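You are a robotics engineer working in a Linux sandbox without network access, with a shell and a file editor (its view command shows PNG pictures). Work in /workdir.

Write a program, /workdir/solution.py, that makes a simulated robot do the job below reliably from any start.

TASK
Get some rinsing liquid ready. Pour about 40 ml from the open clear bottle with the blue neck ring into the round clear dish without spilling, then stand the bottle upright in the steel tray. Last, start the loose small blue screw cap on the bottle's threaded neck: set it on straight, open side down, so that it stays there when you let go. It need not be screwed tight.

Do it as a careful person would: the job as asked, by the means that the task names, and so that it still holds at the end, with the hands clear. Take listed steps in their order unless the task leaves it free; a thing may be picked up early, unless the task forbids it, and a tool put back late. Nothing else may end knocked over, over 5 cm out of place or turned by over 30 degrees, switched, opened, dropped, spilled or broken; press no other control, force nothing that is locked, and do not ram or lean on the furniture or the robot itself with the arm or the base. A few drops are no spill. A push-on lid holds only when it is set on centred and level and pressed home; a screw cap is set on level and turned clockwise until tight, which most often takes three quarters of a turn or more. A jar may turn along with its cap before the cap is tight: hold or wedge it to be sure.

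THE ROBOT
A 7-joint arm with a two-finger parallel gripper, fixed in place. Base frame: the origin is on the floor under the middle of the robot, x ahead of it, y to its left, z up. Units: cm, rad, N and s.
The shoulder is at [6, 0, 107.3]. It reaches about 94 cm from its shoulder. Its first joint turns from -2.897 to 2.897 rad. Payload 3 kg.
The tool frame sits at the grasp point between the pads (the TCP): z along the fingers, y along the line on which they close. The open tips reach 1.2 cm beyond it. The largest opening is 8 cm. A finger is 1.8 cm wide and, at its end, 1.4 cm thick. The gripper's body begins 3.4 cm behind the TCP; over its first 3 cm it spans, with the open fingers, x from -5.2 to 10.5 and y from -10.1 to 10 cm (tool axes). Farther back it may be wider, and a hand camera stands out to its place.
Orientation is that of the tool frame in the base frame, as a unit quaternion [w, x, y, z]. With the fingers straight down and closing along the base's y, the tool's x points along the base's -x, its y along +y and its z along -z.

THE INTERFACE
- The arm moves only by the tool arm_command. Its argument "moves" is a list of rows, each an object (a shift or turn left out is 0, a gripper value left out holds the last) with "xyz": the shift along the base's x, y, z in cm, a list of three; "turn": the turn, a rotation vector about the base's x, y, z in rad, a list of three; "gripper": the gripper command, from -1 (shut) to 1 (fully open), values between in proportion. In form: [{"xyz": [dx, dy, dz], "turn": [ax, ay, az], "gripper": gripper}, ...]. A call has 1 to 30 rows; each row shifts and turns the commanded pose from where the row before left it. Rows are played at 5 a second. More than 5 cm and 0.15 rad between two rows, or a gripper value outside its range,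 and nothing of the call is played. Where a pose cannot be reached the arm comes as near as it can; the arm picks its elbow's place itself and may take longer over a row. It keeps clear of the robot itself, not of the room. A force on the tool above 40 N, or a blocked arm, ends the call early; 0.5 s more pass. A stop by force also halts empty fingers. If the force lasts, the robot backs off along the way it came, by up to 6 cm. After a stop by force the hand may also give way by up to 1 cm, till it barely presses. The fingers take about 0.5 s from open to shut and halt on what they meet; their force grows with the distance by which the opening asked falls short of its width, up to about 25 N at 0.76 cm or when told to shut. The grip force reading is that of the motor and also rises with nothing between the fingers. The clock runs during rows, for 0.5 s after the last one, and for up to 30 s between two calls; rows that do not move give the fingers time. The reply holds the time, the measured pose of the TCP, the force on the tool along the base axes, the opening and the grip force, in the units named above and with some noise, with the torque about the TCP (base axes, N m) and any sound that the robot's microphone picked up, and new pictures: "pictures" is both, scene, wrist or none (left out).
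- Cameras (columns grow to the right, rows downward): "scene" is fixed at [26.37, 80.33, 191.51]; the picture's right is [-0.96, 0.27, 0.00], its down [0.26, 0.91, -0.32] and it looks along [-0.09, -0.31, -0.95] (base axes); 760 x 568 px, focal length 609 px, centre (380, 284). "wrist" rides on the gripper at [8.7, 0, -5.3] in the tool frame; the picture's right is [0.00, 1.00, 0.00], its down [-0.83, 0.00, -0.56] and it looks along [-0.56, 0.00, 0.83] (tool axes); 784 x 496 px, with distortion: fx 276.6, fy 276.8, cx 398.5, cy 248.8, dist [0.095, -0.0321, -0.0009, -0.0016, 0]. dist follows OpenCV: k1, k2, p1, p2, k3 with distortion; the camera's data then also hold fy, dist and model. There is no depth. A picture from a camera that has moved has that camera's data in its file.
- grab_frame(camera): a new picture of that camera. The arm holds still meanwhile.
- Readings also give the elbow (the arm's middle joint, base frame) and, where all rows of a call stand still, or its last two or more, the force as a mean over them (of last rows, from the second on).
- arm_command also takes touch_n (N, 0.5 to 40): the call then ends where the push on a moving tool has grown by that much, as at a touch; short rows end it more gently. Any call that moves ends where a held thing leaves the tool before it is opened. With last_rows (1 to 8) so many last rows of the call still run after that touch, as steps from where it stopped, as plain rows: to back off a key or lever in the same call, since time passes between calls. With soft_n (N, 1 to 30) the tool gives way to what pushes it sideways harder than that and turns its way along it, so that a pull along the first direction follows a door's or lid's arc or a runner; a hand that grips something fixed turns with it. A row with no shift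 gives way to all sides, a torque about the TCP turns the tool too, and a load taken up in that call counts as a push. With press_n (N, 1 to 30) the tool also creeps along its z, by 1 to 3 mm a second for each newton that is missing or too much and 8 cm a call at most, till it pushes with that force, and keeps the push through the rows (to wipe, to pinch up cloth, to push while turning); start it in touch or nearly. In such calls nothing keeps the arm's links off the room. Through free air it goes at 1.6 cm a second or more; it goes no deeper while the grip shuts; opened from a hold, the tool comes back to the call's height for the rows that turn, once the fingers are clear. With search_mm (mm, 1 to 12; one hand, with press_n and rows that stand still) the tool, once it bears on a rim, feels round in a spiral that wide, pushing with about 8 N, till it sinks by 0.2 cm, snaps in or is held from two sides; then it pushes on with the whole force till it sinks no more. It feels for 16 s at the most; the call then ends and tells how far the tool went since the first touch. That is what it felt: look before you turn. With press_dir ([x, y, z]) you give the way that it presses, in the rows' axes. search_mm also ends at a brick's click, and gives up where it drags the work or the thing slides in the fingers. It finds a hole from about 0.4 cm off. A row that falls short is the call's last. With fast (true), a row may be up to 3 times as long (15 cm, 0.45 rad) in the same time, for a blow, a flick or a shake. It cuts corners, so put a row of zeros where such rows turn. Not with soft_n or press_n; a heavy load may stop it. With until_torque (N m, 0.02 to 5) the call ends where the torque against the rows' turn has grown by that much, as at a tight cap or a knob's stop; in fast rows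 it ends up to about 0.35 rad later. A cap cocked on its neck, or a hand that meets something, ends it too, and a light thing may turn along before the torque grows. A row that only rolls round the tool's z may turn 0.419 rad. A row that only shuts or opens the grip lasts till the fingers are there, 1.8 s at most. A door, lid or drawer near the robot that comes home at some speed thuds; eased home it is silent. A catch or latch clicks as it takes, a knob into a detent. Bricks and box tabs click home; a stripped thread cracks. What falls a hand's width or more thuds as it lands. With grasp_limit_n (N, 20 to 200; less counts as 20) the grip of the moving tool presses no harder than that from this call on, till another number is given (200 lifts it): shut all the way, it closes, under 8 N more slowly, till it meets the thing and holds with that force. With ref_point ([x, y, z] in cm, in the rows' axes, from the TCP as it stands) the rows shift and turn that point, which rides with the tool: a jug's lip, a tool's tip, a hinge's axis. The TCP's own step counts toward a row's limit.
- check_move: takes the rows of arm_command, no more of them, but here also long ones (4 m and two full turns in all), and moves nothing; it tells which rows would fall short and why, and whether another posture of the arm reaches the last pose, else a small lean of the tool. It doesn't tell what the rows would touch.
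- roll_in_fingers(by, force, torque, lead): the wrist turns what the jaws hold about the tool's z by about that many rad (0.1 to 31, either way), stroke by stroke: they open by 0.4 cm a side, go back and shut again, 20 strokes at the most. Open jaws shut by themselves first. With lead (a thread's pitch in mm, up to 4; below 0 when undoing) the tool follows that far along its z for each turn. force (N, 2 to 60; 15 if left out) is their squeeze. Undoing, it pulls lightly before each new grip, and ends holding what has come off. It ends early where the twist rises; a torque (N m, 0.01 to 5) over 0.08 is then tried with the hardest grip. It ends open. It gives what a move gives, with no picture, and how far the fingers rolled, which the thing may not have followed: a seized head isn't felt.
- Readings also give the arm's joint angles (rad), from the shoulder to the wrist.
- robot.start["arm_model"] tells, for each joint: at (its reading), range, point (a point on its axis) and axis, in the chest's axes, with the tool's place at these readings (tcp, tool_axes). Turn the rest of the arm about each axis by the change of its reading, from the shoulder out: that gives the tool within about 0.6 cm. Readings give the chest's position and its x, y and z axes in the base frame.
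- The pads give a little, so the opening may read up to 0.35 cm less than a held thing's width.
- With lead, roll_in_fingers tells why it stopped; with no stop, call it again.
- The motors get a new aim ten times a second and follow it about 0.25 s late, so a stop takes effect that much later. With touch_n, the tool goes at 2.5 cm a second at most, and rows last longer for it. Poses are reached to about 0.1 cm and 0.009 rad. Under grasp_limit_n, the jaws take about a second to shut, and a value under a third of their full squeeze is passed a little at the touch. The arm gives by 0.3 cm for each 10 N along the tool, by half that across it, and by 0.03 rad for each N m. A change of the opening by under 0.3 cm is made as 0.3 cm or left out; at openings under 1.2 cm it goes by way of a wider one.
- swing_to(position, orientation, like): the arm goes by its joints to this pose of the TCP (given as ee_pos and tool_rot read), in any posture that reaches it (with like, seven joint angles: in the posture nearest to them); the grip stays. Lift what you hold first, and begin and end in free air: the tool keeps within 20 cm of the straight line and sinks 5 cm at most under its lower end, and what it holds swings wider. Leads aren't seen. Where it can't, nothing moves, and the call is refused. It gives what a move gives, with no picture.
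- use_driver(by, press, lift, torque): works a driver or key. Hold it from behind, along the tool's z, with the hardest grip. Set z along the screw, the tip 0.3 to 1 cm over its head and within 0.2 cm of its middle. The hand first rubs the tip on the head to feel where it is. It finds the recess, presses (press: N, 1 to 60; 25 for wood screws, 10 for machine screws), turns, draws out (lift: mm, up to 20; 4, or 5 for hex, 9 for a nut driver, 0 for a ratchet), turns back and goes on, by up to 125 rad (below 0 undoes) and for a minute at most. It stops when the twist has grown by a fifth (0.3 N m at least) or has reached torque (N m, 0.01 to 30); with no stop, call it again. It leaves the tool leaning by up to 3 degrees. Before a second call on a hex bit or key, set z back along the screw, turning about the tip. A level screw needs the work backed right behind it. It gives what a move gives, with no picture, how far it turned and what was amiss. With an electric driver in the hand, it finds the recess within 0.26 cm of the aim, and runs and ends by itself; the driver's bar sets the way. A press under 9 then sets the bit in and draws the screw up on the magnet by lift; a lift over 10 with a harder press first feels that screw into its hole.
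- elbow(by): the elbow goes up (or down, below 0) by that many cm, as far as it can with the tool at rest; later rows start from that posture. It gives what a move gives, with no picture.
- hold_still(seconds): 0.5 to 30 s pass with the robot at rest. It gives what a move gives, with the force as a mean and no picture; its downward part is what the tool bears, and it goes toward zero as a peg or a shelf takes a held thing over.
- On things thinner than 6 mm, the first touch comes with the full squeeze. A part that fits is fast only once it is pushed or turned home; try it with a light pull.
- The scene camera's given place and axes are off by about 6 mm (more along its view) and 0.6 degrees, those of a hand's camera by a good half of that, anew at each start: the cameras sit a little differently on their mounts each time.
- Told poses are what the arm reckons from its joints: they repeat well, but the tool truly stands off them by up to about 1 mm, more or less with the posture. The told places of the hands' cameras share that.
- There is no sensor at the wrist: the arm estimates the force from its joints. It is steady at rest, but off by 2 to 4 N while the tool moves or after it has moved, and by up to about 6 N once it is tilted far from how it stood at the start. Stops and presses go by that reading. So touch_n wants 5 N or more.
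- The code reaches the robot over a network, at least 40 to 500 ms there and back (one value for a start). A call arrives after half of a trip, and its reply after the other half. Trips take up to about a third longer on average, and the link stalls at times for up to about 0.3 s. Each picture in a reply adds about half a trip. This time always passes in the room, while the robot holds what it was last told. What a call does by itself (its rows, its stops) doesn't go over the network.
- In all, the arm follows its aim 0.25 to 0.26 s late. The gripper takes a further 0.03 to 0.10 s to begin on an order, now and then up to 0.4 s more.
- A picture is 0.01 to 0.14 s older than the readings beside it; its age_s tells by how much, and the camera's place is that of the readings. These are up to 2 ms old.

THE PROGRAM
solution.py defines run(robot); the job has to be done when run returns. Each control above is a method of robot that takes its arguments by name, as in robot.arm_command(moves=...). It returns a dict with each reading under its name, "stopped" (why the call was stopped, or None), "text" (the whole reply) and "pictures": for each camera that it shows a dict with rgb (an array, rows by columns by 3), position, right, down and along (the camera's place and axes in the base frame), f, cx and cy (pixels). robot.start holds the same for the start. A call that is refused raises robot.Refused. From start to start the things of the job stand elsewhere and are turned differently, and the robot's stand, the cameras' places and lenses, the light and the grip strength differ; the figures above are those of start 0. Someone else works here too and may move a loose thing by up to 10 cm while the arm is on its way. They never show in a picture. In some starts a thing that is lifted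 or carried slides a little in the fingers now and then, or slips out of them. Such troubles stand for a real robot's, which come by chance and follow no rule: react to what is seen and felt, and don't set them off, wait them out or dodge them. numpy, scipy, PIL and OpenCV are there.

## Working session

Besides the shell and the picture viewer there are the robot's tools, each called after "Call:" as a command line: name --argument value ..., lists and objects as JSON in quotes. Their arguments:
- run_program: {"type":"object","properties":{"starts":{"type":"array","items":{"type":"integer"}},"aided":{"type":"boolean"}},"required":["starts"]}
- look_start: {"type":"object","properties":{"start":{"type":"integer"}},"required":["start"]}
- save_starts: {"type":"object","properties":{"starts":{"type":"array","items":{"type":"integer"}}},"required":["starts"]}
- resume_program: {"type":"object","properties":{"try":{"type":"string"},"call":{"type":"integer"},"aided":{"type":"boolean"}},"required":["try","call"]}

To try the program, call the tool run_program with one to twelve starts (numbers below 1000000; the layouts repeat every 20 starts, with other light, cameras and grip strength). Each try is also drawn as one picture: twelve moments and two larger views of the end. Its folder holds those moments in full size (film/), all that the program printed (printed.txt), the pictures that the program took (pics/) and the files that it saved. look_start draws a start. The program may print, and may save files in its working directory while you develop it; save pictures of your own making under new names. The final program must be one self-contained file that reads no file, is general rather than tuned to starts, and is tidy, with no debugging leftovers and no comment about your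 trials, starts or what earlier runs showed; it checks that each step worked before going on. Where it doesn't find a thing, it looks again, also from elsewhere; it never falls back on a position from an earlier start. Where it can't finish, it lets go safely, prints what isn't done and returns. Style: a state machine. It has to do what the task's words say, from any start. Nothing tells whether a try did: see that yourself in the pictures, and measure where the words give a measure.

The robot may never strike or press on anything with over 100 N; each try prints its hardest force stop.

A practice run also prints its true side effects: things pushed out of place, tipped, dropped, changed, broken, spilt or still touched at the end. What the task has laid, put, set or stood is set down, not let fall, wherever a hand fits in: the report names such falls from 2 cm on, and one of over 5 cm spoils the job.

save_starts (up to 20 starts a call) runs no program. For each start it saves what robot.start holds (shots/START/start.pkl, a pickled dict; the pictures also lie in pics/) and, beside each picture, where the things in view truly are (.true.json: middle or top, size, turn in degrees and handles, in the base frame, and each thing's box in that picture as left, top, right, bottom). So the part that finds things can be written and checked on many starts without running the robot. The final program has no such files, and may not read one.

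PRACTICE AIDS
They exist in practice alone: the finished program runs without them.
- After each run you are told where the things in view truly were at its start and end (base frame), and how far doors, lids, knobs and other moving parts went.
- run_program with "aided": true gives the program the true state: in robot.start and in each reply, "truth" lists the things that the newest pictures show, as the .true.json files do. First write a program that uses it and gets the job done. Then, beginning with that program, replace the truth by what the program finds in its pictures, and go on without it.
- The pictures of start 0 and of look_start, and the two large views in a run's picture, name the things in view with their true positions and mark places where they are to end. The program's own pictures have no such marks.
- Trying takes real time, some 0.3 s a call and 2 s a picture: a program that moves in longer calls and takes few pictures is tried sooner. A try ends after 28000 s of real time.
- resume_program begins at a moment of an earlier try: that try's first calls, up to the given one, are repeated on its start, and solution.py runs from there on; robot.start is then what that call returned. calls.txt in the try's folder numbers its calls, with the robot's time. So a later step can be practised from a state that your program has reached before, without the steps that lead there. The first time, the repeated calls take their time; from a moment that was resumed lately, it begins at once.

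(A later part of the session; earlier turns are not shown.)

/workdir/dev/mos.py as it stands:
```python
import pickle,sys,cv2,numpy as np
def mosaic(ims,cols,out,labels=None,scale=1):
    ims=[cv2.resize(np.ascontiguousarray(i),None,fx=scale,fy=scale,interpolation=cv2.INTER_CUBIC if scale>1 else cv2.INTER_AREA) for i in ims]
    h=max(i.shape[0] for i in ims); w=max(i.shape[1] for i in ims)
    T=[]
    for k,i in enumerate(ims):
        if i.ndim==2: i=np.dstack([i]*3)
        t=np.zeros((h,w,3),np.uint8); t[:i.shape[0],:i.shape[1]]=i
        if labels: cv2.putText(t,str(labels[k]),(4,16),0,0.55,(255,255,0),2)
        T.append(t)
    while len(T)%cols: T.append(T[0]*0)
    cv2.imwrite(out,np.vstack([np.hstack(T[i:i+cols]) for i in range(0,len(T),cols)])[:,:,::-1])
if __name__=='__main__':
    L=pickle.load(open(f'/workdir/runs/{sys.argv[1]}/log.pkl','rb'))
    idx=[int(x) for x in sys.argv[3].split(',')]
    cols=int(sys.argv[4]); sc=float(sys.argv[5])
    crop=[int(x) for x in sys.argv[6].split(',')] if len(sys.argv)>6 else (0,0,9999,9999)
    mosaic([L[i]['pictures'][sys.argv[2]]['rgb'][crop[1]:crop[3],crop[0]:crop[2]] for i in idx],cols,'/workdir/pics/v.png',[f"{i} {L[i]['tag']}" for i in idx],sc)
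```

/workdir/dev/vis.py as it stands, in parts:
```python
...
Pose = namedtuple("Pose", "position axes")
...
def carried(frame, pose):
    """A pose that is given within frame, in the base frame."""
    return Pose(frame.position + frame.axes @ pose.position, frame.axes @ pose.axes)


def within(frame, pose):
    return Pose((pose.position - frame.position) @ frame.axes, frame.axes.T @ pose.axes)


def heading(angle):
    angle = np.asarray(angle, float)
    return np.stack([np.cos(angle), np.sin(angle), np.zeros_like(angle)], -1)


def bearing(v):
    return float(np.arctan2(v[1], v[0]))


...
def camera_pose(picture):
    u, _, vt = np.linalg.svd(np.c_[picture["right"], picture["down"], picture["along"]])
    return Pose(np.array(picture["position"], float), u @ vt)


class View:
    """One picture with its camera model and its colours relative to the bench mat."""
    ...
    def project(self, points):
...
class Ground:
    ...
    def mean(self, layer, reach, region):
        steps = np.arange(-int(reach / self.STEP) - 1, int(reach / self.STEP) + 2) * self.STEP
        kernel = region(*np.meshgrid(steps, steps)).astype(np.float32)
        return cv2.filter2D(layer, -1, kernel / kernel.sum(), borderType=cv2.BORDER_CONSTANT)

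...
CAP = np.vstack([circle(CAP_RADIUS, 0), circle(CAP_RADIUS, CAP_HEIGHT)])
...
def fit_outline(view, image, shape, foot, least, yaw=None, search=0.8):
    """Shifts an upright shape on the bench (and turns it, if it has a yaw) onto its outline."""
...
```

```bash
cd /workdir/dev; ls ../shots/0 ../shots/0/pics; python3 - <<'E'
import json,glob
f=sorted(glob.glob('/workdir/shots/0/pics/*scene*true.json'))[0]
d=json.load(open(f))
print(type(d)); 
for t in (d if isinstance(d,list) else d.get('things',d))[:50]: print(t)
E
```

```text
../shots/0:
pics
start.pkl

../shots/0/pics:
000_scene.json
000_scene.png
000_scene.true.json
000_wrist.json
000_wrist.png
000_wrist.true.json
<class 'dict'>
{'name': 'alcohol bottle', 'centre': [26.5, 78.0, 93.4], 'size': [5.6, 5.6, 14.8], 'yaw': -134.0, 'tilt': 0, 'foot_top_z': [86.0, 100.8], 'box': [350, 464, 387, 504]}
{'name': 'rinsing dish', 'centre': [44.3, 67.2, 88.0], 'size': [10.0, 9.8, 4.0], 'yaw': -74.0, 'tilt': 0, 'foot_top_z': [86.0, 90.0], 'box': [214, 417, 277, 481]}
{'name': 'steel parts tray', 'top': [-1.6, 65.6, 86.3], 'size': [11.6, 7.6], 'yaw': 97.0}
{'name': 'lid', 'centre': [12.0, 65.0, 86.8], 'size': [3.0, 3.0, 1.6], 'yaw': 0.0, 'tilt': 0, 'foot_top_z': [86.0, 87.6], 'box': [421, 375, 439, 394]}
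```

```bash
cd /workdir/dev; cat > t23.py <<'E'
import pickle,json,numpy as np,cv2
from vis import *
from mos import mosaic
ims=[]
for k in range(20):
    st=pickle.load(open(f'../shots/{k}/start.pkl','rb'))
    T=json.load(open(f'../shots/{k}/pics/000_scene.true.json'))
    T=T['things'] if 'things' in T else list(T.values())[0]
    P={t['name']:np.array(t.get('centre',t.get('top')))[:2] for t in T}
    if len(P)<4:
        st=pickle.load(open(f'../shots/{k+20}/start.pkl','rb'))
        T=json.load(open(f'../shots/{k+20}/pics/000_scene.true.json'))['things']
        P={t['name']:np.array(t.get('centre',t.get('top')))[:2] for t in T}
    v=View(st['pictures']['scene']); c=np.mean(list(P.values()),0)
    a=bearing(c-[6,0]); out=heading(a); left=heading(a+np.pi/2)
    S=4.4; W,H=390,260
    u,w=np.meshgrid(np.arange(W),np.arange(H))
    pts=np.r_[c,86]+((H*0.62-w)/S)[...,None]*out+((W/2-u)/S)[...,None]*left
    im=cv2.remap(np.ascontiguousarray(st['pictures']['scene']['rgb']),v.project(pts).astype(np.float32),None,cv2.INTER_CUBIC)
    px=lambda p:(int(W/2-S*(p-c)@left[:2]),int(H*0.62-S*(p-c)@out[:2]))
    try:
        cv2.line(im,px(P['alcohol bottle']),px(P['rinsing dish']),(255,255,0),1); cv2.line(im,px(P['steel parts tray']),px(P['rinsing dish']),(255,0,0),1)
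    except KeyError: pass
    ims.append(im)
mosaic(ims,4,'/workdir/pics/v.png',list(range(20)))
E
python3 t23.py
```

```text
(no output)
```

View /workdir/pics/v.png

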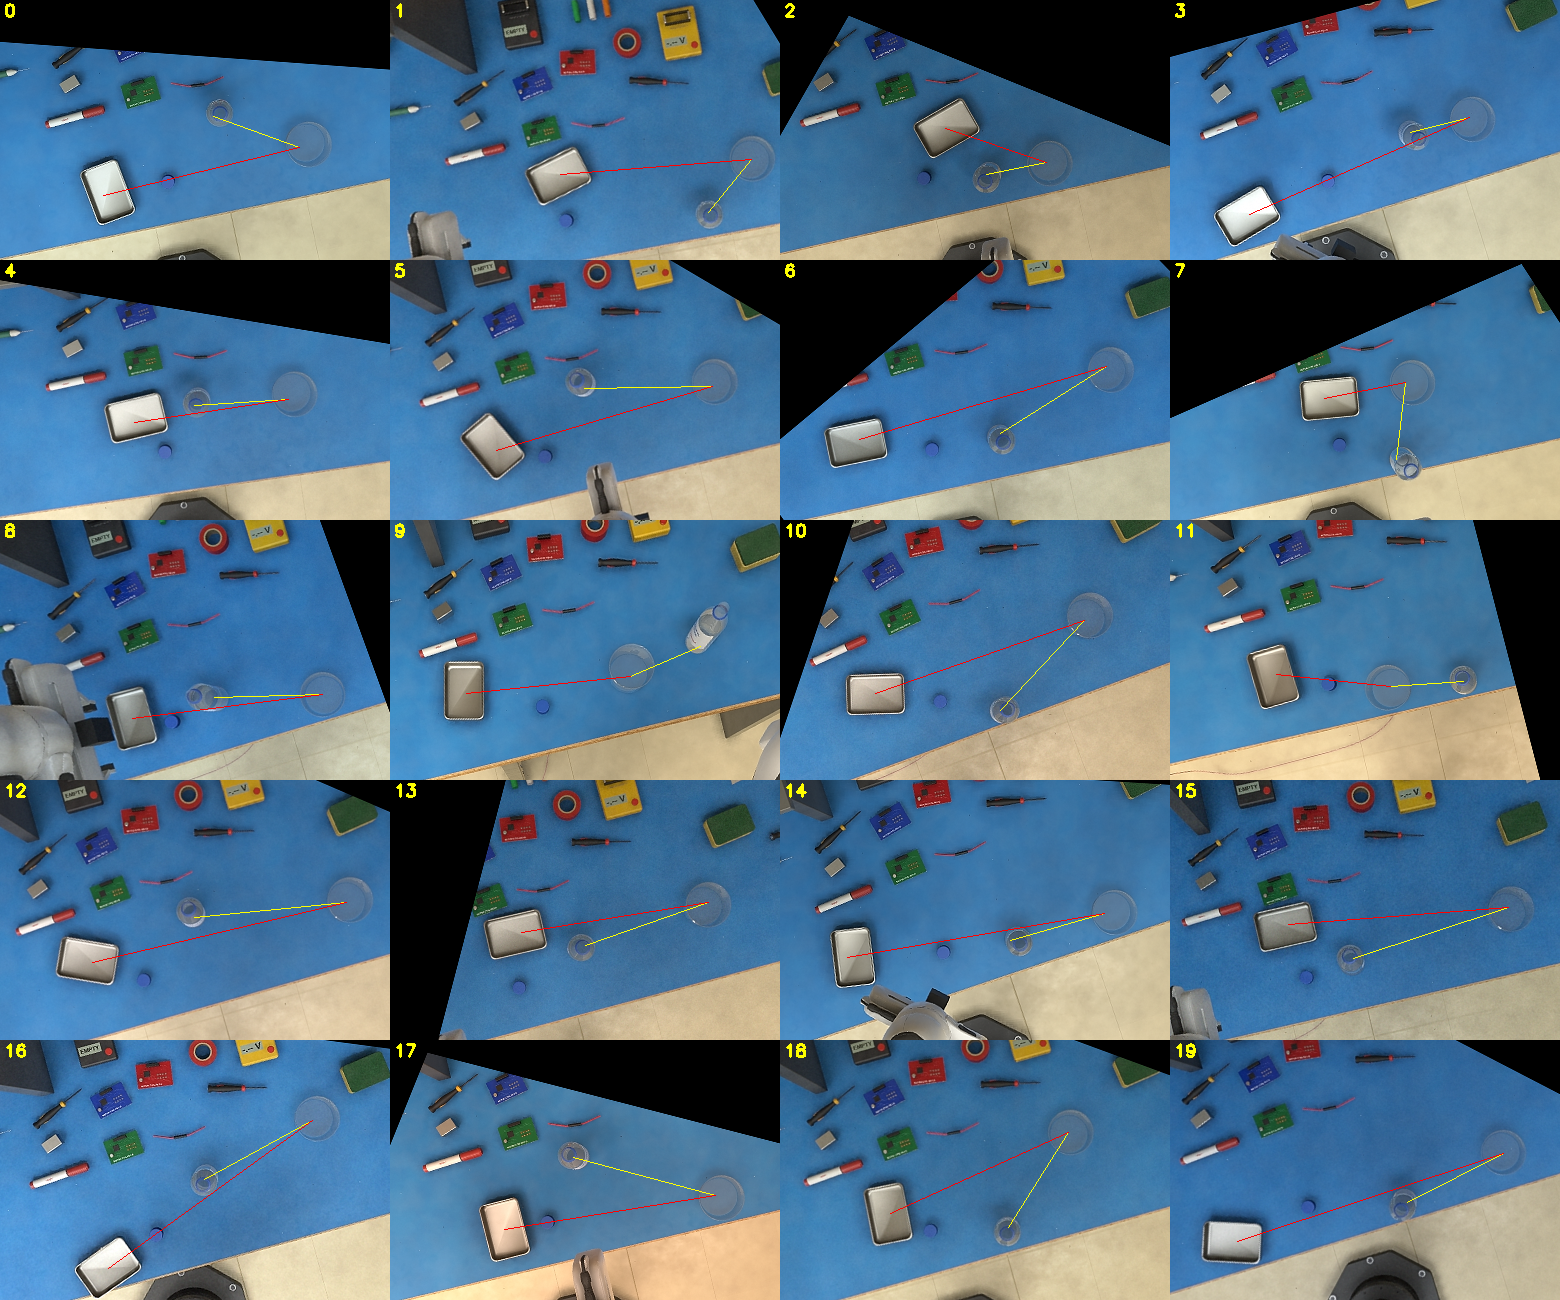

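```bash
cd /workdir/dev; python3 doses.py 12; cat > t24.py <<'E'
import pickle,numpy as np
from scipy.optimize import least_squares
D=pickle.load(open('doses.pkl','rb'))
G=sorted({(d['run'],d['grip']) for d in D})
def law(q,before,tilt,T):
    L0,S,k,p=q
    eq=L0-S*(tilt-85); x=before-eq
    if x<=0: return before
    return eq+(x**(1-p)+k*(p-1)*T)**(1/(1-p))
def res(z,fixp=None,useT=True):
    q=list(z[:4]); 
    if fixp: q[3]=fixp
    off=dict(zip(G,z[4:]))
    return np.r_[[(law(q,d['before'],d['tilt']+off[(d['run'],d['grip'])],(d['t1']-d['t0']) if useT else 8.0)-d['after'])/0.05 for d in D],z[4:]/0.35]
for fixp,useT in ((None,True),(1.5,True),(2.0,True),(2.5,True),(2.0,False)):
    r=least_squares(res,np.r_[5.5,0.42,0.5,1.8,np.zeros(len(G))],args=(fixp,useT),loss='soft_l1')
    e=res(r.x,fixp,useT)
    print(fixp,useT,r.x[:4].round(3),'cost',round(r.cost,1),'rms',(e[:len(D)].std()*0.05).round(3),'off sd',r.x[4:].std().round(2))
    if fixp==2.0 and useT:
        off=dict(zip(G,r.x[4:]))
        for d,ee in zip(D,e): print('   ',d['run'],d['grip'],'%.2f %.2f T%.1f -> %.2f'%(d['before'],d['tilt'],d['t1']-d['t0'],d['after']),'off %.2f err %.2f'%(off[(d['run'],d['grip'])],ee*0.05))
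E
python3 t24.py
```

```text
012_start1 25 grip 1 first 83.23 tilt 84.49 set 0.8 T 7.6 7.30 -> 5.96 
012_start1 33 grip 1 first 84.24 tilt 85.75 set 0.8 T 7.6 5.96 -> 5.28 
012_start2 59 grip 2 first 83.07 tilt 84.92 set 0.8 T 7.6 7.28 -> 5.78 regrip
012_start2 99 grip 3 first 84.12 tilt 85.60 set 0.8 T 7.5 5.78 -> 5.64 regrip
012_start2 139 grip 4 first 85.19 tilt 86.11 set 0.9 T 7.6 5.64 -> 5.14 
012_start5 66 grip 2 first 83.44 tilt 84.38 set 0.9 T 7.9 7.32 -> 6.08 
012_start5 113 grip 3 first 84.72 tilt 85.73 set 1.0 T 8.0 6.08 -> 5.48 
019_start0 62 grip 2 first 82.02 tilt 83.41 set 1.1 T 8.2 7.30 -> 6.36 regrip
019_start0 108 grip 3 first 83.13 tilt 84.16 set 1.0 T 8.0 6.36 -> 6.28 
019_start0 122 grip 3 first 85.53 tilt 85.87 set 1.0 T 7.8 6.28 -> 5.56 
019_start0 136 grip 3 first 84.96 tilt 85.99 set 1.0 T 7.9 5.56 -> 5.46 
019_start10 26 grip 1 first 83.58 tilt 84.28 set 0.8 T 7.2 7.30 -> 6.14 
019_start10 42 grip 1 first 84.50 tilt 85.87 set 0.8 T 7.2 6.14 -> 5.42 
019_start11 24 grip 1 first 83.41 tilt 84.44 set 0.8 T 7.1 7.32 -> 5.96 
019_start11 40 grip 1 first 84.30 tilt 85.24 set 0.9 T 7.1 5.96 -> 5.52 
019_start12 52 grip 2 first 82.10 tilt 83.48 set 1.1 T 9.3 7.28 -> 6.52 regrip
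019_start12 102 grip 3 first 83.01 tilt 83.95 set 1.2 T 8.9 6.52 -> 6.40 
019_start12 116 grip 3 first 84.09 tilt 85.16 set 1.2 T 9.0 6.40 -> 5.88 
019_start12 130 grip 3 first 85.07 tilt 86.31 set 1.1 T 9.1 5.88 -> 5.16 regrip
019_start14 24 grip 1 first 82.25 tilt 83.48 set 0.7 T 6.3 7.28 -> 6.32 regrip
019_start14 72 grip 2 first 84.36 tilt 85.63 set 0.8 T 7.6 6.32 -> 5.38 
019_start16 26 grip 1 first 83.10 tilt 84.55 set 1.0 T 8.0 7.30 -> 6.14 
019_start16 44 grip 1 first 84.87 tilt 86.33 set 0.8 T 7.7 6.14 -> 5.56 
019_start16 62 grip 1 first 85.57 tilt 86.26 set 0.8 T 7.9 5.56 -> 5.40 regrip
019_start3 24 grip 1 first 83.50 tilt 84.43 set 0.9 T 6.9 7.28 -> 6.06 
019_start3 38 grip 1 first 84.47 tilt 85.85 set 0.9 T 8.7 6.06 -> 5.24 
019_start4 33 grip 1 first 83.54 tilt 84.14 set 0.8 T 7.6 7.36 -> 6.28 
019_start4 51 grip 1 first 84.83 tilt 85.86 set 0.8 T 7.6 6.28 -> 5.62 
019_start4 69 grip 1 first 84.82 tilt 86.07 set 0.7 T 6.3 5.62 -> 5.42 
019_start6 26 grip 1 first 82.40 tilt 83.48 set 0.9 T 8.1 7.26 -> 6.40 regrip
019_start6 129 grip 4 first 83.03 tilt 84.34 set 0.9 T 7.9 6.40 -> 6.04 
019_start6 145 grip 4 first 84.81 tilt 85.79 set 1.0 T 7.9 6.04 -> 5.46 
019_start7 26 grip 1 first 82.35 tilt 83.27 set 0.8 T 7.1 7.28 -> 6.44 regrip
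019_start7 78 grip 2 first 83.06 tilt 84.33 set 0.8 T 7.1 6.44 -> 6.28 
019_start7 94 grip 2 first 85.74 tilt 86.65 set 0.8 T 1.2 6.28 -> 6.02 regrip
019_start7 275 grip 7 first 85.16 tilt 87.00 set 0.8 T 7.0 6.02 -> 5.16 
019_start8 25 grip 1 first 83.36 tilt 84.49 set 1.1 T 9.2 7.28 -> 6.06 
019_start8 39 grip 1 first 84.59 tilt 86.10 set 1.1 T 9.2 6.06 -> 5.20 
019_start9 35 grip 1 first 83.48 tilt 84.16 set 0.9 T 8.4 7.30 -> 6.08 
019_start9 51 grip 1 first 84.39 tilt 85.43 set 0.9 T 8.3 6.08 -> 5.62 
019_start9 67 grip 1 first 84.74 tilt 85.79 set 0.9 T 8.3 5.62 -> 5.50 
None True [5.757 0.432 0.29  0.759] cost 19.2 rms 0.052 off sd 0.29
1.5 True [5.648 0.435 0.398 1.214] cost 22.7 rms 0.057 off sd 0.3
2.0 True [5.553 0.435 0.396 1.578] cost 23.9 rms 0.059 off sd 0.31
    012_start1 1 7.30 84.49 T7.6 -> 5.96 off 0.28 err -0.03
    012_start1 1 5.96 85.75 T7.6 -> 5.28 off 0.28 err 0.06
    012_start2 2 7.28 84.92 T7.6 -> 5.78 off 0.19 err 0.01
    012_start2 3 5.78 85.60 T7.5 -> 5.64 off -0.38 err -0.02
    012_start2 4 5.64 86.11 T7.6 -> 5.14 off 0.33 err 0.01
    012_start5 2 7.32 84.38 T7.9 -> 6.08 off 0.01 err 0.00
    012_start5 3 6.08 85.73 T8.0 -> 5.48 off -0.03 err -0.00
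    019_start0 2 7.30 83.41 T8.2 -> 6.36 off 0.27 err 0.01
    019_start0 3 6.36 84.16 T8.0 -> 6.28 off -0.40 err -0.04
    019_start0 3 6.28 85.87 T7.8 -> 5.56 off -0.40 err 0.03
    019_start0 3 5.56 85.99 T7.9 -> 5.46 off -0.40 err -0.02
    019_start10 1 7.30 84.28 T7.2 -> 6.14 off 0.03 err -0.00
    019_start10 1 6.14 85.87 T7.2 -> 5.42 off 0.03 err 0.00
    019_start11 1 7.32 84.44 T7.1 -> 5.96 off 0.31 err -0.01
    019_start11 1 5.96 85.24 T7.1 -> 5.52 off 0.31 err 0.02
    019_start12 2 7.28 83.48 T9.3 -> 6.52 off -0.20 err -0.01
    019_start12 3 6.52 83.95 T8.9 -> 6.40 off -0.37 err -0.07
    019_start12 3 6.40 85.16 T9.0 -> 5.88 off -0.37 err -0.03
    019_start12 3 5.88 86.31 T9.1 -> 5.16 off -0.37 err 0.19
    019_start14 1 7.28 83.48 T6.3 -> 6.32 off 0.43 err 0.01
    019_start14 2 6.32 85.63 T7.6 -> 5.38 off 0.34 err 0.01
    019_start16 1 7.30 84.55 T8.0 -> 6.14 off -0.49 err 0.08
    019_start16 1 6.14 86.33 T7.7 -> 5.56 off -0.49 err -0.13
    019_start16 1 5.56 86.26 T7.9 -> 5.40 off -0.49 err -0.01
    019_start3 1 7.28 84.43 T6.9 -> 6.06 off 0.20 err -0.05
    019_start3 1 6.06 85.85 T8.7 -> 5.24 off 0.20 err 0.08
    019_start4 1 7.36 84.14 T7.6 -> 6.28 off -0.29 err 0.04
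    019_start4 1 6.28 85.86 T7.6 -> 5.62 off -0.29 err -0.07
    019_start4 1 5.62 86.07 T6.3 -> 5.42 off -0.29 err -0.00
    019_start6 1 7.26 83.48 T8.1 -> 6.40 off 0.12 err 0.01
    019_start6 4 6.40 84.34 T7.9 -> 6.04 off -0.02 err 0.01
    019_start6 4 6.04 85.79 T7.9 -> 5.46 off -0.02 err -0.01
    019_start7 1 7.28 83.27 T7.1 -> 6.44 off 0.28 err 0.01
    019_start7 2 6.44 84.33 T7.1 -> 6.28 off -0.67 err 0.02
    019_start7 2 6.28 86.65 T1.2 -> 6.02 off -0.67 err -0.15
    019_start7 7 6.02 87.00 T7.0 -> 5.16 off -0.43 err -0.01
    019_start8 1 7.28 84.49 T9.2 -> 6.06 off 0.03 err -0.06
    019_start8 1 6.06 86.10 T9.2 -> 5.20 off 0.03 err 0.08
    019_start9 1 7.30 84.16 T8.4 -> 6.08 off -0.07 err 0.11
    019_start9 1 6.08 85.43 T8.3 -> 5.62 off -0.07 err -0.01
    019_start9 1 5.62 85.79 T8.3 -> 5.50 off -0.07 err -0.09
2.5 True [5.455 0.435 0.349 2.044] cost 24.7 rms 0.06 off sd 0.31
2.0 False [  5.753   0.451   3.039 -13.358] cost 27.0 rms 0.06 off sd 0.49/workdir/dev/t24.py:9: RuntimeWarning: invalid value encountered in scalar power
  return eq+(x**(1-p)+k*(p-1)*T)**(1/(1-p))
```

```bash
cd /workdir/runs; for r in 019_*; do echo == $r; grep -B2 "has slid by" $r/full.txt | grep -v "^--" | grep -E "in hand|slid" | cut -c1-150; done
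```

```text
== 019_start0
    bottle in hand [-8.023  0.024  0.099] held [-8.024 -0.031  0.006] across 0.041 all 0.094 5.38 22.2 101.0
  the bottle has slid by 0.09 cm
== 019_start10
== 019_start11
== 019_start12
    bottle in hand [-10.854   0.045   0.248] held [-8.043  0.009  0.014] across 1.655 all 2.836 5.37 23.1 38.2
  the bottle has slid by 2.84 cm
    bottle in hand [-7.992  0.117  0.007] held [-8.     0.042  0.044] across 0.001 all 0.002 5.37 25.0 81.4
    bottle in hand [-7.969  0.088  0.016] held [-8.     0.042  0.044] across 0.037 all 0.037 5.37 25.1 85.4
  the bottle has slid by 0.04 cm
    bottle in hand [-8.037  0.042 -0.057] held [-8.077  0.043 -0.058] across 0.024 all 0.036 5.37 24.2 240.2
    bottle in hand [-8.034  0.04  -0.038] held [-8.077  0.043 -0.058] across 0.037 all 0.039 5.37 24.2 247.6
  the bottle has slid by 0.04 cm
    cap in hand [-0.067  0.027  1.728] held [-0.003  0.     1.513] across 0.196 all 0.271 2.91 16.2 351.3
  the cap has slid by 0.27 cm
    cap in hand [-0.048  0.034  1.843] held [-0.045 -0.007  1.78 ] across 0.105 all 0.114 2.88 15.7 358.2
  the cap has slid by 0.11 cm
== 019_start14
    bottle in hand [-9.463  0.023 -0.054] held [-8.083  0.017 -0.055] across 1.038 all 1.395 5.44 35.0 27.9
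  the bottle has slid by 1.39 cm
    bottle in hand [-9.485  0.05   0.092] held [-9.477  0.004 -0.08 ] across 0.085 all 0.150 5.41 33.5 30.8
  the bottle has slid by 0.15 cm
    bottle in hand [-9.456  0.042  0.037] held [-9.499  0.032  0.066] across 0.017 all 0.062 5.41 33.4 42.9
    bottle in hand [-9.498  0.037  0.219] held [-9.499  0.032  0.066] across 0.076 all 0.128 5.37 32.1 48.8
  the bottle has slid by 0.13 cm
    bottle in hand [-8.075  0.04  -0.019] held [-8.032  0.023 -0.017] across 0.031 all 0.033 5.44 36.5 114.9
    bottle in hand [-8.084  0.037 -0.013] held [-8.032  0.023 -0.017] across 0.035 all 0.040 5.44 36.7 117.7
  the bottle has slid by 0.04 cm
== 019_start16
    bottle in hand [-8.051  0.002  0.012] held [-8.079  0.012  0.005] across 0.024 all 0.026 5.46 35.2 86.5
    bottle in hand [-8.029  0.002  0.005] held [-8.079  0.012  0.005] across 0.040 all 0.048 5.46 35.4 92.6
  the bottle has slid by 0.05 cm
== 019_start3
== 019_start4
== 019_start6
    bottle in hand [-8.07  -0.063  0.068] held [-8.048 -0.009  0.043] across 0.001 all 0.004 5.43 20.2 31.5
    bottle in hand [-8.051 -0.038  0.114] held [-8.048 -0.009  0.043] across 0.050 all 0.055 5.4 19.9 34.3
  the bottle has slid by 0.05 cm
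    bottle in hand [-10.625  -0.034   0.068] held [-8.03  -0.026 -0.013] across 1.684 all 2.612 5.37 19.1 105.9
  the bottle has slid by 2.61 cm
    bottle in hand [-10.61    0.009   0.035] held [-8.035  0.006  0.069] across 1.738 all 2.562 5.37 19.5 142.7
  the bottle has slid by 2.56 cm
== 019_start7
    bottle in hand [-8.02  -0.005  0.039] held [-8.022 -0.004  0.038] across 0.004 all 0.005 5.5 37.0 34.9
    bottle in hand [-8.226 -0.011 -0.103] held [-8.022 -0.004  0.038] across 0.254 all 0.254 5.5 36.8 38.6
  the bottle has slid by 0.25 cm
    bottle in hand [-8.082 -0.022  0.033] held [-8.015 -0.014  0.019] across 0.036 all 0.037 5.46 35.8 131.3
  the bottle has slid by 0.04 cm
    bottle in hand [-7.967 -0.051 -0.041] held [-7.998  0.019 -0.072] across 0.003 all 0.017 5.4 33.5 183.2
    bottle in hand [-7.982 -0.013  0.006] held [-7.998  0.019 -0.072] across 0.040 all 0.075 5.37 31.9 185.7
  the bottle has slid by 0.08 cm
    bottle in hand [-8.035 -0.003 -0.26 ] held [-7.953  0.058 -0.033] across 0.174 all 0.215 5.49 36.5 234.0
  the bottle has slid by 0.21 cm
    bottle in hand [-10.517   0.002   0.159] held [-8.018 -0.018  0.034] across 1.600 all 2.503 5.44 35.2 283.3
  the bottle has slid by 2.50 cm
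    bottle in hand [-8.05   0.003  0.098] held [-8.022 -0.001  0.082] across 0.008 all 0.025 5.43 34.8 323.9
    bottle in hand [-8.067 -0.003  0.072] held [-8.022 -0.001  0.082] across 0.037 all 0.039 5.42 34.0 327.6
  the bottle has slid by 0.04 cm
== 019_start8
== 019_start9
```

```bash
cd /workdir/dev; grep -h "cap in hand" ../runs/019_*/full.txt | awk '{for(i=1;i<=NF;i++) if($i=="across") print $(i+1),$(i+3)}' | sort -k2 -n | tail -12; cat > t25.py <<'E'
import pickle,glob,numpy as np
from vis import *
S=[]
for r in sorted(glob.glob('/workdir/runs/*/log.pkl')):
    if int(r.split('/')[-2][:3])<12: continue
    L=pickle.load(open(r,'rb')); cam=None; n=0
    w,x,y,z=L[0]['tool_rot']; p0=Pose(np.array(L[0]['ee_pos']),Rotation.from_quat([x,y,z,w]).as_matrix())
    cam=within(p0,camera_pose(L[0]['pictures']['wrist']))
    for i,l in enumerate(L):
        st=l.get('state')
        if st and st['tag'] in('grasp_cap','view_cap','view_neck','check_cap','set_cap') and 'wrist' in l['pictures']:
            t=[t for t in l['truth'] if t['name']=='lid']
            if not t: continue
            n+=1
            if n>16 and 'start4' in r and not st['carrying']: continue
            S.append(dict(run=r.split('/')[-2],i=i,pic=l['pictures']['wrist'],st=st,pose=carried(Pose(*st['tool']),cam),truth=t[0]))
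pickle.dump(S,open('caps.pkl','wb')); print(len(S))
E
python3 t25.py
```

```text
0.006 0.042
0.008 0.042
0.009 0.042
0.012 0.045
0.002 0.047
0.009 0.053
0.004 0.056
0.013 0.069
0.006 0.111
0.105 0.114
0.005 0.138
0.196 0.271
163
```

```bash
cd /workdir/dev; cat > t26.py <<'E'
import pickle,numpy as np,cv2
from vis import *
from mos import mosaic
np.set_printoptions(precision=2,suppress=True,linewidth=190)
S=pickle.load(open('caps.pkl','rb'))
def variants(v,pic):
    rgb=cv2.GaussianBlur(np.asarray(pic['rgb'],np.float32),(0,0),0.7)
    b=rgb[...,2]; mat=np.median(b)
    out={'dye':(v.dye,0.008),'violet':(v.violet,0.008)}
    L=np.exp(v.light)
    out['norm']=(v.dye/L,0.008)
    out['normc']=(v.dye/np.minimum(L,0.6)*0.6,0.008)
    return out
ims=[];lab=[]
for s in S:
    st=s['st']
    if st['tag'] not in('grasp_cap','view_cap') or st['carrying']: continue
    v=View(s['pic'],st['mount'],s['pose']); foot=np.array(st['things']['cap'][0]); t=np.array(s['truth']['centre'])
    row=''
    for k,(im,least) in variants(v,s['pic']).items():
        f=fit_outline(v,im,CAP,np.r_[t[:2],foot[2]]+[0.1,0.1,0],least)
        e=(f.foot-t)[:2]; ax=np.array(st['tool'][1])[:2,:2]
        row+=' | %s %.2f %s'%(k,f.score,e@ax)
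    print(s['run'],s['i'],'%.1f'%(st['tool'][0][2]-86),row)
    if s['run']=='019_start4' and s['i'] in (100,102,104):
        c=v.project(t).astype(int)
        for k,(im,least) in variants(v,s['pic']).items():
            ims.append(np.clip(im[c[1]-70:c[1]+70,c[0]-70:c[0]+70]*800+60,0,255).astype(np.uint8)); lab.append(k)
mosaic(ims,4,'/workdir/pics/v.png',lab,2)
E
python3 t26.py
```

```text
012_start1 56 25.5  | dye 1.00 [-0.19  0.06] | violet 1.00 [-0.2   0.04] | norm 1.00 [-0.2   0.04] | normc 1.00 [-0.19  0.06]
012_start1 58 9.5  | dye 1.00 [-0.15  0.12] | violet 1.00 [-0.16  0.12] | norm 1.00 [-0.15  0.12] | normc 1.00 [-0.16  0.12]
012_start1 60 4.0  | dye 1.00 [-0.08  0.15] | violet 1.00 [-0.09  0.14] | norm 1.00 [-0.09  0.14] | normc 1.00 [-0.09  0.15]
012_start1 62 1.5  | dye 1.00 [-0.07  0.17] | violet 1.00 [-0.07  0.18] | norm 1.00 [-0.07  0.18] | normc 1.00 [-0.07  0.18]
012_start2 160 25.5  | dye 0.83 [-0.12 -0.05] | violet 1.00 [-0.11 -0.07] | norm 1.00 [-0.1  -0.07] | normc 0.99 [-0.12 -0.06]
012_start2 162 9.5  | dye 1.00 [-0.05 -0.04] | violet 1.00 [-0.07 -0.05] | norm 1.00 [-0.07 -0.05] | normc 1.00 [-0.06 -0.05]
012_start2 164 4.0  | dye 0.93 [ 0.01 -0.03] | violet 1.00 [-0.01 -0.03] | norm 1.00 [-0.01 -0.03] | normc 1.00 [-0.02 -0.03]
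012_start2 166 1.6  | dye 0.88 [ 0.01 -0.03] | violet 1.00 [ 0.   -0.04] | norm 1.00 [ 0.   -0.04] | normc 1.00 [-0.   -0.04]
012_start5 136 25.5  | dye 0.89 [-0.14  0.05] | violet 1.00 [-0.14  0.03] | norm 1.00 [-0.14  0.03] | normc 1.00 [-0.15  0.04]
012_start5 138 9.6  | dye 1.00 [-0.07  0.04] | violet 1.00 [-0.09  0.03] | norm 1.00 [-0.09  0.03] | normc 1.00 [-0.08  0.03]
012_start5 140 4.0  | dye 0.99 [0.02 0.12] | violet 1.00 [0.   0.12] | norm 1.00 [-0.    0.11] | normc 1.00 [-0.    0.12]
012_start5 142 1.5  | dye 0.93 [-0.03  0.06] | violet 1.00 [-0.03  0.06] | norm 1.00 [-0.03  0.06] | normc 1.00 [-0.04  0.05]
019_start10 73 25.5  | dye 0.88 [-0.11 -0.01] | violet 1.00 [-0.1  -0.03] | norm 1.00 [-0.09 -0.03] | normc 0.97 [-0.11 -0.02]
019_start10 75 9.5  | dye 1.00 [-0.01  0.02] | violet 1.00 [-0.03  0.01] | norm 1.00 [-0.04  0.01] | normc 1.00 [-0.03  0.02]
019_start10 77 4.0  | dye 1.00 [-0.01 -0.01] | violet 1.00 [-0.03 -0.  ] | norm 1.00 [-0.02 -0.  ] | normc 1.00 [-0.03 -0.  ]
019_start10 79 1.5  | dye 0.94 [0.01 0.04] | violet 1.00 [0.01 0.04] | norm 1.00 [0.01 0.04] | normc 1.00 [-0.    0.03]
019_start11 72 25.6  | dye 0.96 [-0.18 -0.  ] | violet 1.00 [-0.18 -0.02] | norm 1.00 [-0.18 -0.02] | normc 1.00 [-0.19 -0.01]
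019_start11 74 9.6  | dye 1.00 [-0.09 -0.  ] | violet 1.00 [-0.12 -0.01] | norm 1.00 [-0.11 -0.01] | normc 1.00 [-0.11 -0.  ]
019_start11 76 4.1  | dye 0.99 [-0.01 -0.01] | violet 1.00 [-0.02 -0.01] | norm 1.00 [-0.02 -0.01] | normc 1.00 [-0.02 -0.01]
019_start11 78 1.6  | dye 0.93 [-0.    0.01] | violet 1.00 [-0.01  0.01] | norm 1.00 [-0.01  0.01] | normc 0.99 [-0.02  0.01]
019_start12 187 25.5  | dye 1.00 [-0.06  0.04] | violet 1.00 [-0.07  0.03] | norm 1.00 [-0.07  0.03] | normc 1.00 [-0.08  0.04]
019_start12 189 9.5  | dye 1.00 [0.   0.05] | violet 1.00 [-0.01  0.04] | norm 1.00 [-0.02  0.04] | normc 1.00 [-0.01  0.05]
019_start12 191 4.0  | dye 0.99 [-0.02  0.03] | violet 1.00 [-0.03  0.03] | norm 1.00 [-0.03  0.03] | normc 1.00 [-0.03  0.04]
019_start12 193 1.5  | dye 0.93 [0.01 0.03] | violet 1.00 [0.   0.03] | norm 1.00 [-0.    0.03] | normc 1.00 [-0.01  0.03]
019_start14 108 25.5  | dye 0.90 [-0.07  0.06] | violet 1.00 [-0.02  0.04] | norm 1.00 [-0.02  0.04] | normc 0.99 [-0.04  0.06]
019_start14 110 9.5  | dye 1.00 [0.03 0.05] | violet 1.00 [0.01 0.04] | norm 1.00 [0.   0.05] | normc 1.00 [0.   0.04]
019_start14 112 4.0  | dye 0.99 [0.06 0.06] | violet 1.00 [0.05 0.06] | norm 1.00 [0.04 0.05] | normc 1.00 [0.04 0.06]
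019_start14 114 1.5  | dye 0.88 [0.12 0.06] | violet 1.00 [0.1  0.05] | norm 1.00 [0.1  0.05] | normc 1.00 [0.09 0.05]
019_start16 125 25.5  | dye 0.88 [-0.11 -0.02] | violet 1.00 [-0.11 -0.04] | norm 1.00 [-0.11 -0.03] | normc 0.99 [-0.12 -0.02]
019_start16 127 9.6  | dye 0.97 [-0.03 -0.04] | violet 1.00 [-0.05 -0.04] | norm 1.00 [-0.05 -0.04] | normc 1.00 [-0.04 -0.04]
019_start16 129 4.0  | dye 0.99 [ 0.01 -0.03] | violet 1.00 [-0.01 -0.03] | norm 1.00 [-0.02 -0.03] | normc 1.00 [-0.01 -0.03]
019_start16 131 1.5  | dye 0.88 [ 0.02 -0.01] | violet 1.00 [ 0.01 -0.  ] | norm 1.00 [ 0.   -0.01] | normc 1.00 [ 0.   -0.01]
019_start3 71 25.5  | dye 0.92 [-0.2   0.19] | violet 1.00 [-0.17  0.17] | norm 1.00 [-0.16  0.17] | normc 1.00 [-0.18  0.19]
019_start3 73 9.5  | dye 1.00 [-0.04  0.15] | violet 1.00 [-0.06  0.15] | norm 1.00 [-0.07  0.15] | normc 1.00 [-0.07  0.15]
019_start3 75 4.0  | dye 0.99 [-0.    0.11] | violet 1.00 [-0.02  0.11] | norm 1.00 [-0.02  0.11] | normc 1.00 [-0.03  0.11]
019_start3 77 1.5  | dye 0.89 [0.02 0.12] | violet 1.00 [0.01 0.12] | norm 1.00 [0.01 0.11] | normc 1.00 [0.   0.11]
019_start4 98 25.5  | dye 0.74 [-0.2  -0.04] | violet 1.00 [-0.14 -0.03] | norm 1.00 [-0.14 -0.04] | normc 0.99 [-0.15 -0.04]
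019_start4 100 9.5  | dye 0.62 [ 0.02 -0.02] | violet 1.00 [-0.03 -0.03] | norm 1.00 [-0.03 -0.03] | normc 1.00 [-0.03 -0.03]
019_start4 102 4.0  | dye 0.54 [ 0.07 -0.03] | violet 1.00 [ 0.03 -0.01] | norm 1.00 [ 0.03 -0.01] | normc 0.94 [ 0.02 -0.02]
019_start4 104 1.5  | dye 0.44 [ 0.09 -0.07] | violet 0.99 [ 0.06 -0.07] | norm 0.94 [ 0.06 -0.07] | normc 0.89 [ 0.05 -0.07]
019_start4 107 25.5  | dye 0.65 [-0.26  0.01] | violet 1.00 [-0.17  0.03] | norm 1.00 [-0.18  0.03] | normc 1.00 [-0.18  0.02]
019_start4 109 9.5  | dye 0.61 [ 0.01 -0.06] | violet 1.00 [-0.04 -0.05] | norm 1.00 [-0.04 -0.05] | normc 1.00 [-0.04 -0.05]
019_start4 111 4.1  | dye 0.47 [ 0.05 -0.03] | violet 1.00 [ 0.01 -0.03] | norm 1.00 [ 0.01 -0.03] | normc 0.97 [ 0.   -0.03]
019_start4 114 25.5  | dye 0.67 [-0.21 -0.05] | violet 1.00 [-0.1  -0.04] | norm 1.00 [-0.1  -0.04] | normc 1.00 [-0.11 -0.05]
019_start4 116 9.5  | dye 0.60 [ 0.   -0.01] | violet 1.00 [-0.04 -0.01] | norm 1.00 [-0.04 -0.01] | normc 1.00 [-0.04 -0.02]
019_start4 118 4.0  | dye 0.54 [ 0.05 -0.07] | violet 1.00 [ 0.02 -0.05] | norm 1.00 [ 0.02 -0.05] | normc 0.97 [ 0.01 -0.05]
019_start4 120 1.5  | dye 0.36 [ 0.05 -0.04] | violet 0.97 [ 0.02 -0.05] | norm 0.96 [ 0.02 -0.04] | normc 0.89 [ 0.02 -0.04]
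019_start4 123 25.5  | dye 0.78 [-0.19 -0.05] | violet 1.00 [-0.13 -0.03] | norm 1.00 [-0.13 -0.04] | normc 1.00 [-0.13 -0.05]
019_start4 125 9.5  | dye 0.62 [ 0.02 -0.  ] | violet 1.00 [-0.03 -0.  ] | norm 1.00 [-0.02 -0.  ] | normc 1.00 [-0.03 -0.  ]
019_start4 127 4.0  | dye 0.57 [ 0.03 -0.05] | violet 1.00 [-0.01 -0.03] | norm 1.00 [-0.01 -0.04] | normc 0.96 [-0.01 -0.04]
019_start4 129 1.6  | dye 0.40 [ 0.03 -0.06] | violet 1.00 [ 0.01 -0.06] | norm 0.94 [ 0.01 -0.06] | normc 0.96 [ 0.   -0.05]
019_start4 132 25.5  | dye 0.75 [-0.12 -0.06] | violet 0.96 [-0.13 -0.05] | norm 1.00 [-0.14 -0.06] | normc 1.00 [-0.14 -0.06]
019_start6 178 25.5  | dye 0.82 [-0.01 -0.1 ] | violet 1.00 [-0.01 -0.12] | norm 1.00 [-0.01 -0.12] | normc 1.00 [-0.02 -0.11]
019_start6 180 9.5  | dye 1.00 [0.09 0.04] | violet 1.00 [0.07 0.04] | norm 1.00 [0.07 0.04] | normc 1.00 [0.07 0.04]
019_start6 182 4.0  | dye 1.00 [0.14 0.08] | violet 1.00 [0.12 0.08] | norm 1.00 [0.12 0.08] | normc 1.00 [0.12 0.08]
019_start6 184 1.5  | dye 0.94 [0.14 0.08] | violet 1.00 [0.13 0.09] | norm 1.00 [0.13 0.08] | normc 1.00 [0.13 0.08]
019_start7 302 25.6  | dye 1.00 [ 0.01 -0.14] | violet 1.00 [ 0.01 -0.16] | norm 1.00 [ 0.01 -0.16] | normc 1.00 [ 0.01 -0.14]
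019_start7 304 9.5  | dye 1.00 [ 0.04 -0.15] | violet 1.00 [ 0.03 -0.16] | norm 1.00 [ 0.03 -0.15] | normc 1.00 [ 0.03 -0.15]
019_start7 306 4.0  | dye 1.00 [ 0.07 -0.14] | violet 1.00 [ 0.06 -0.14] | norm 1.00 [ 0.06 -0.14] | normc 1.00 [ 0.06 -0.14]
019_start7 308 1.5  | dye 0.99 [ 0.1  -0.12] | violet 1.00 [ 0.11 -0.12] | norm 1.00 [ 0.11 -0.12] | normc 1.00 [ 0.11 -0.12]
019_start8 68 25.6  | dye 0.93 [-0.06  0.06] | violet 1.00 [-0.07  0.04] | norm 1.00 [-0.07  0.04] | normc 1.00 [-0.07  0.05]
019_start8 70 9.5  | dye 1.00 [0.06 0.  ] | violet 1.00 [ 0.03 -0.  ] | norm 1.00 [ 0.03 -0.  ] | normc 1.00 [0.05 0.  ]
019_start8 72 4.1  | dye 0.96 [ 0.07 -0.  ] | violet 1.00 [ 0.03 -0.  ] | norm 1.00 [ 0.03 -0.01] | normc 1.00 [ 0.04 -0.  ]
019_start8 74 1.5  | dye 0.90 [0.17 0.03] | violet 1.00 [0.13 0.03] | norm 1.00 [0.14 0.03] | normc 1.00 [0.14 0.03]
019_start9 98 25.5  | dye 0.85 [-0.12  0.1 ] | violet 1.00 [-0.12  0.09] | norm 1.00 [-0.12  0.09] | normc 1.00 [-0.13  0.1 ]
019_start9 100 9.5  | dye 1.00 [-0.    0.11] | violet 1.00 [-0.02  0.11] | norm 1.00 [-0.02  0.11] | normc 1.00 [-0.02  0.11]
019_start9 102 3.9  | dye 1.00 [0.1  0.14] | violet 1.00 [0.08 0.14] | norm 1.00 [0.08 0.14] | normc 1.00 [0.08 0.14]
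019_start9 104 1.5  | dye 0.99 [0.1  0.11] | violet 1.00 [0.08 0.11] | norm 1.00 [0.08 0.1 ] | normc 1.00 [0.08 0.1 ]
```

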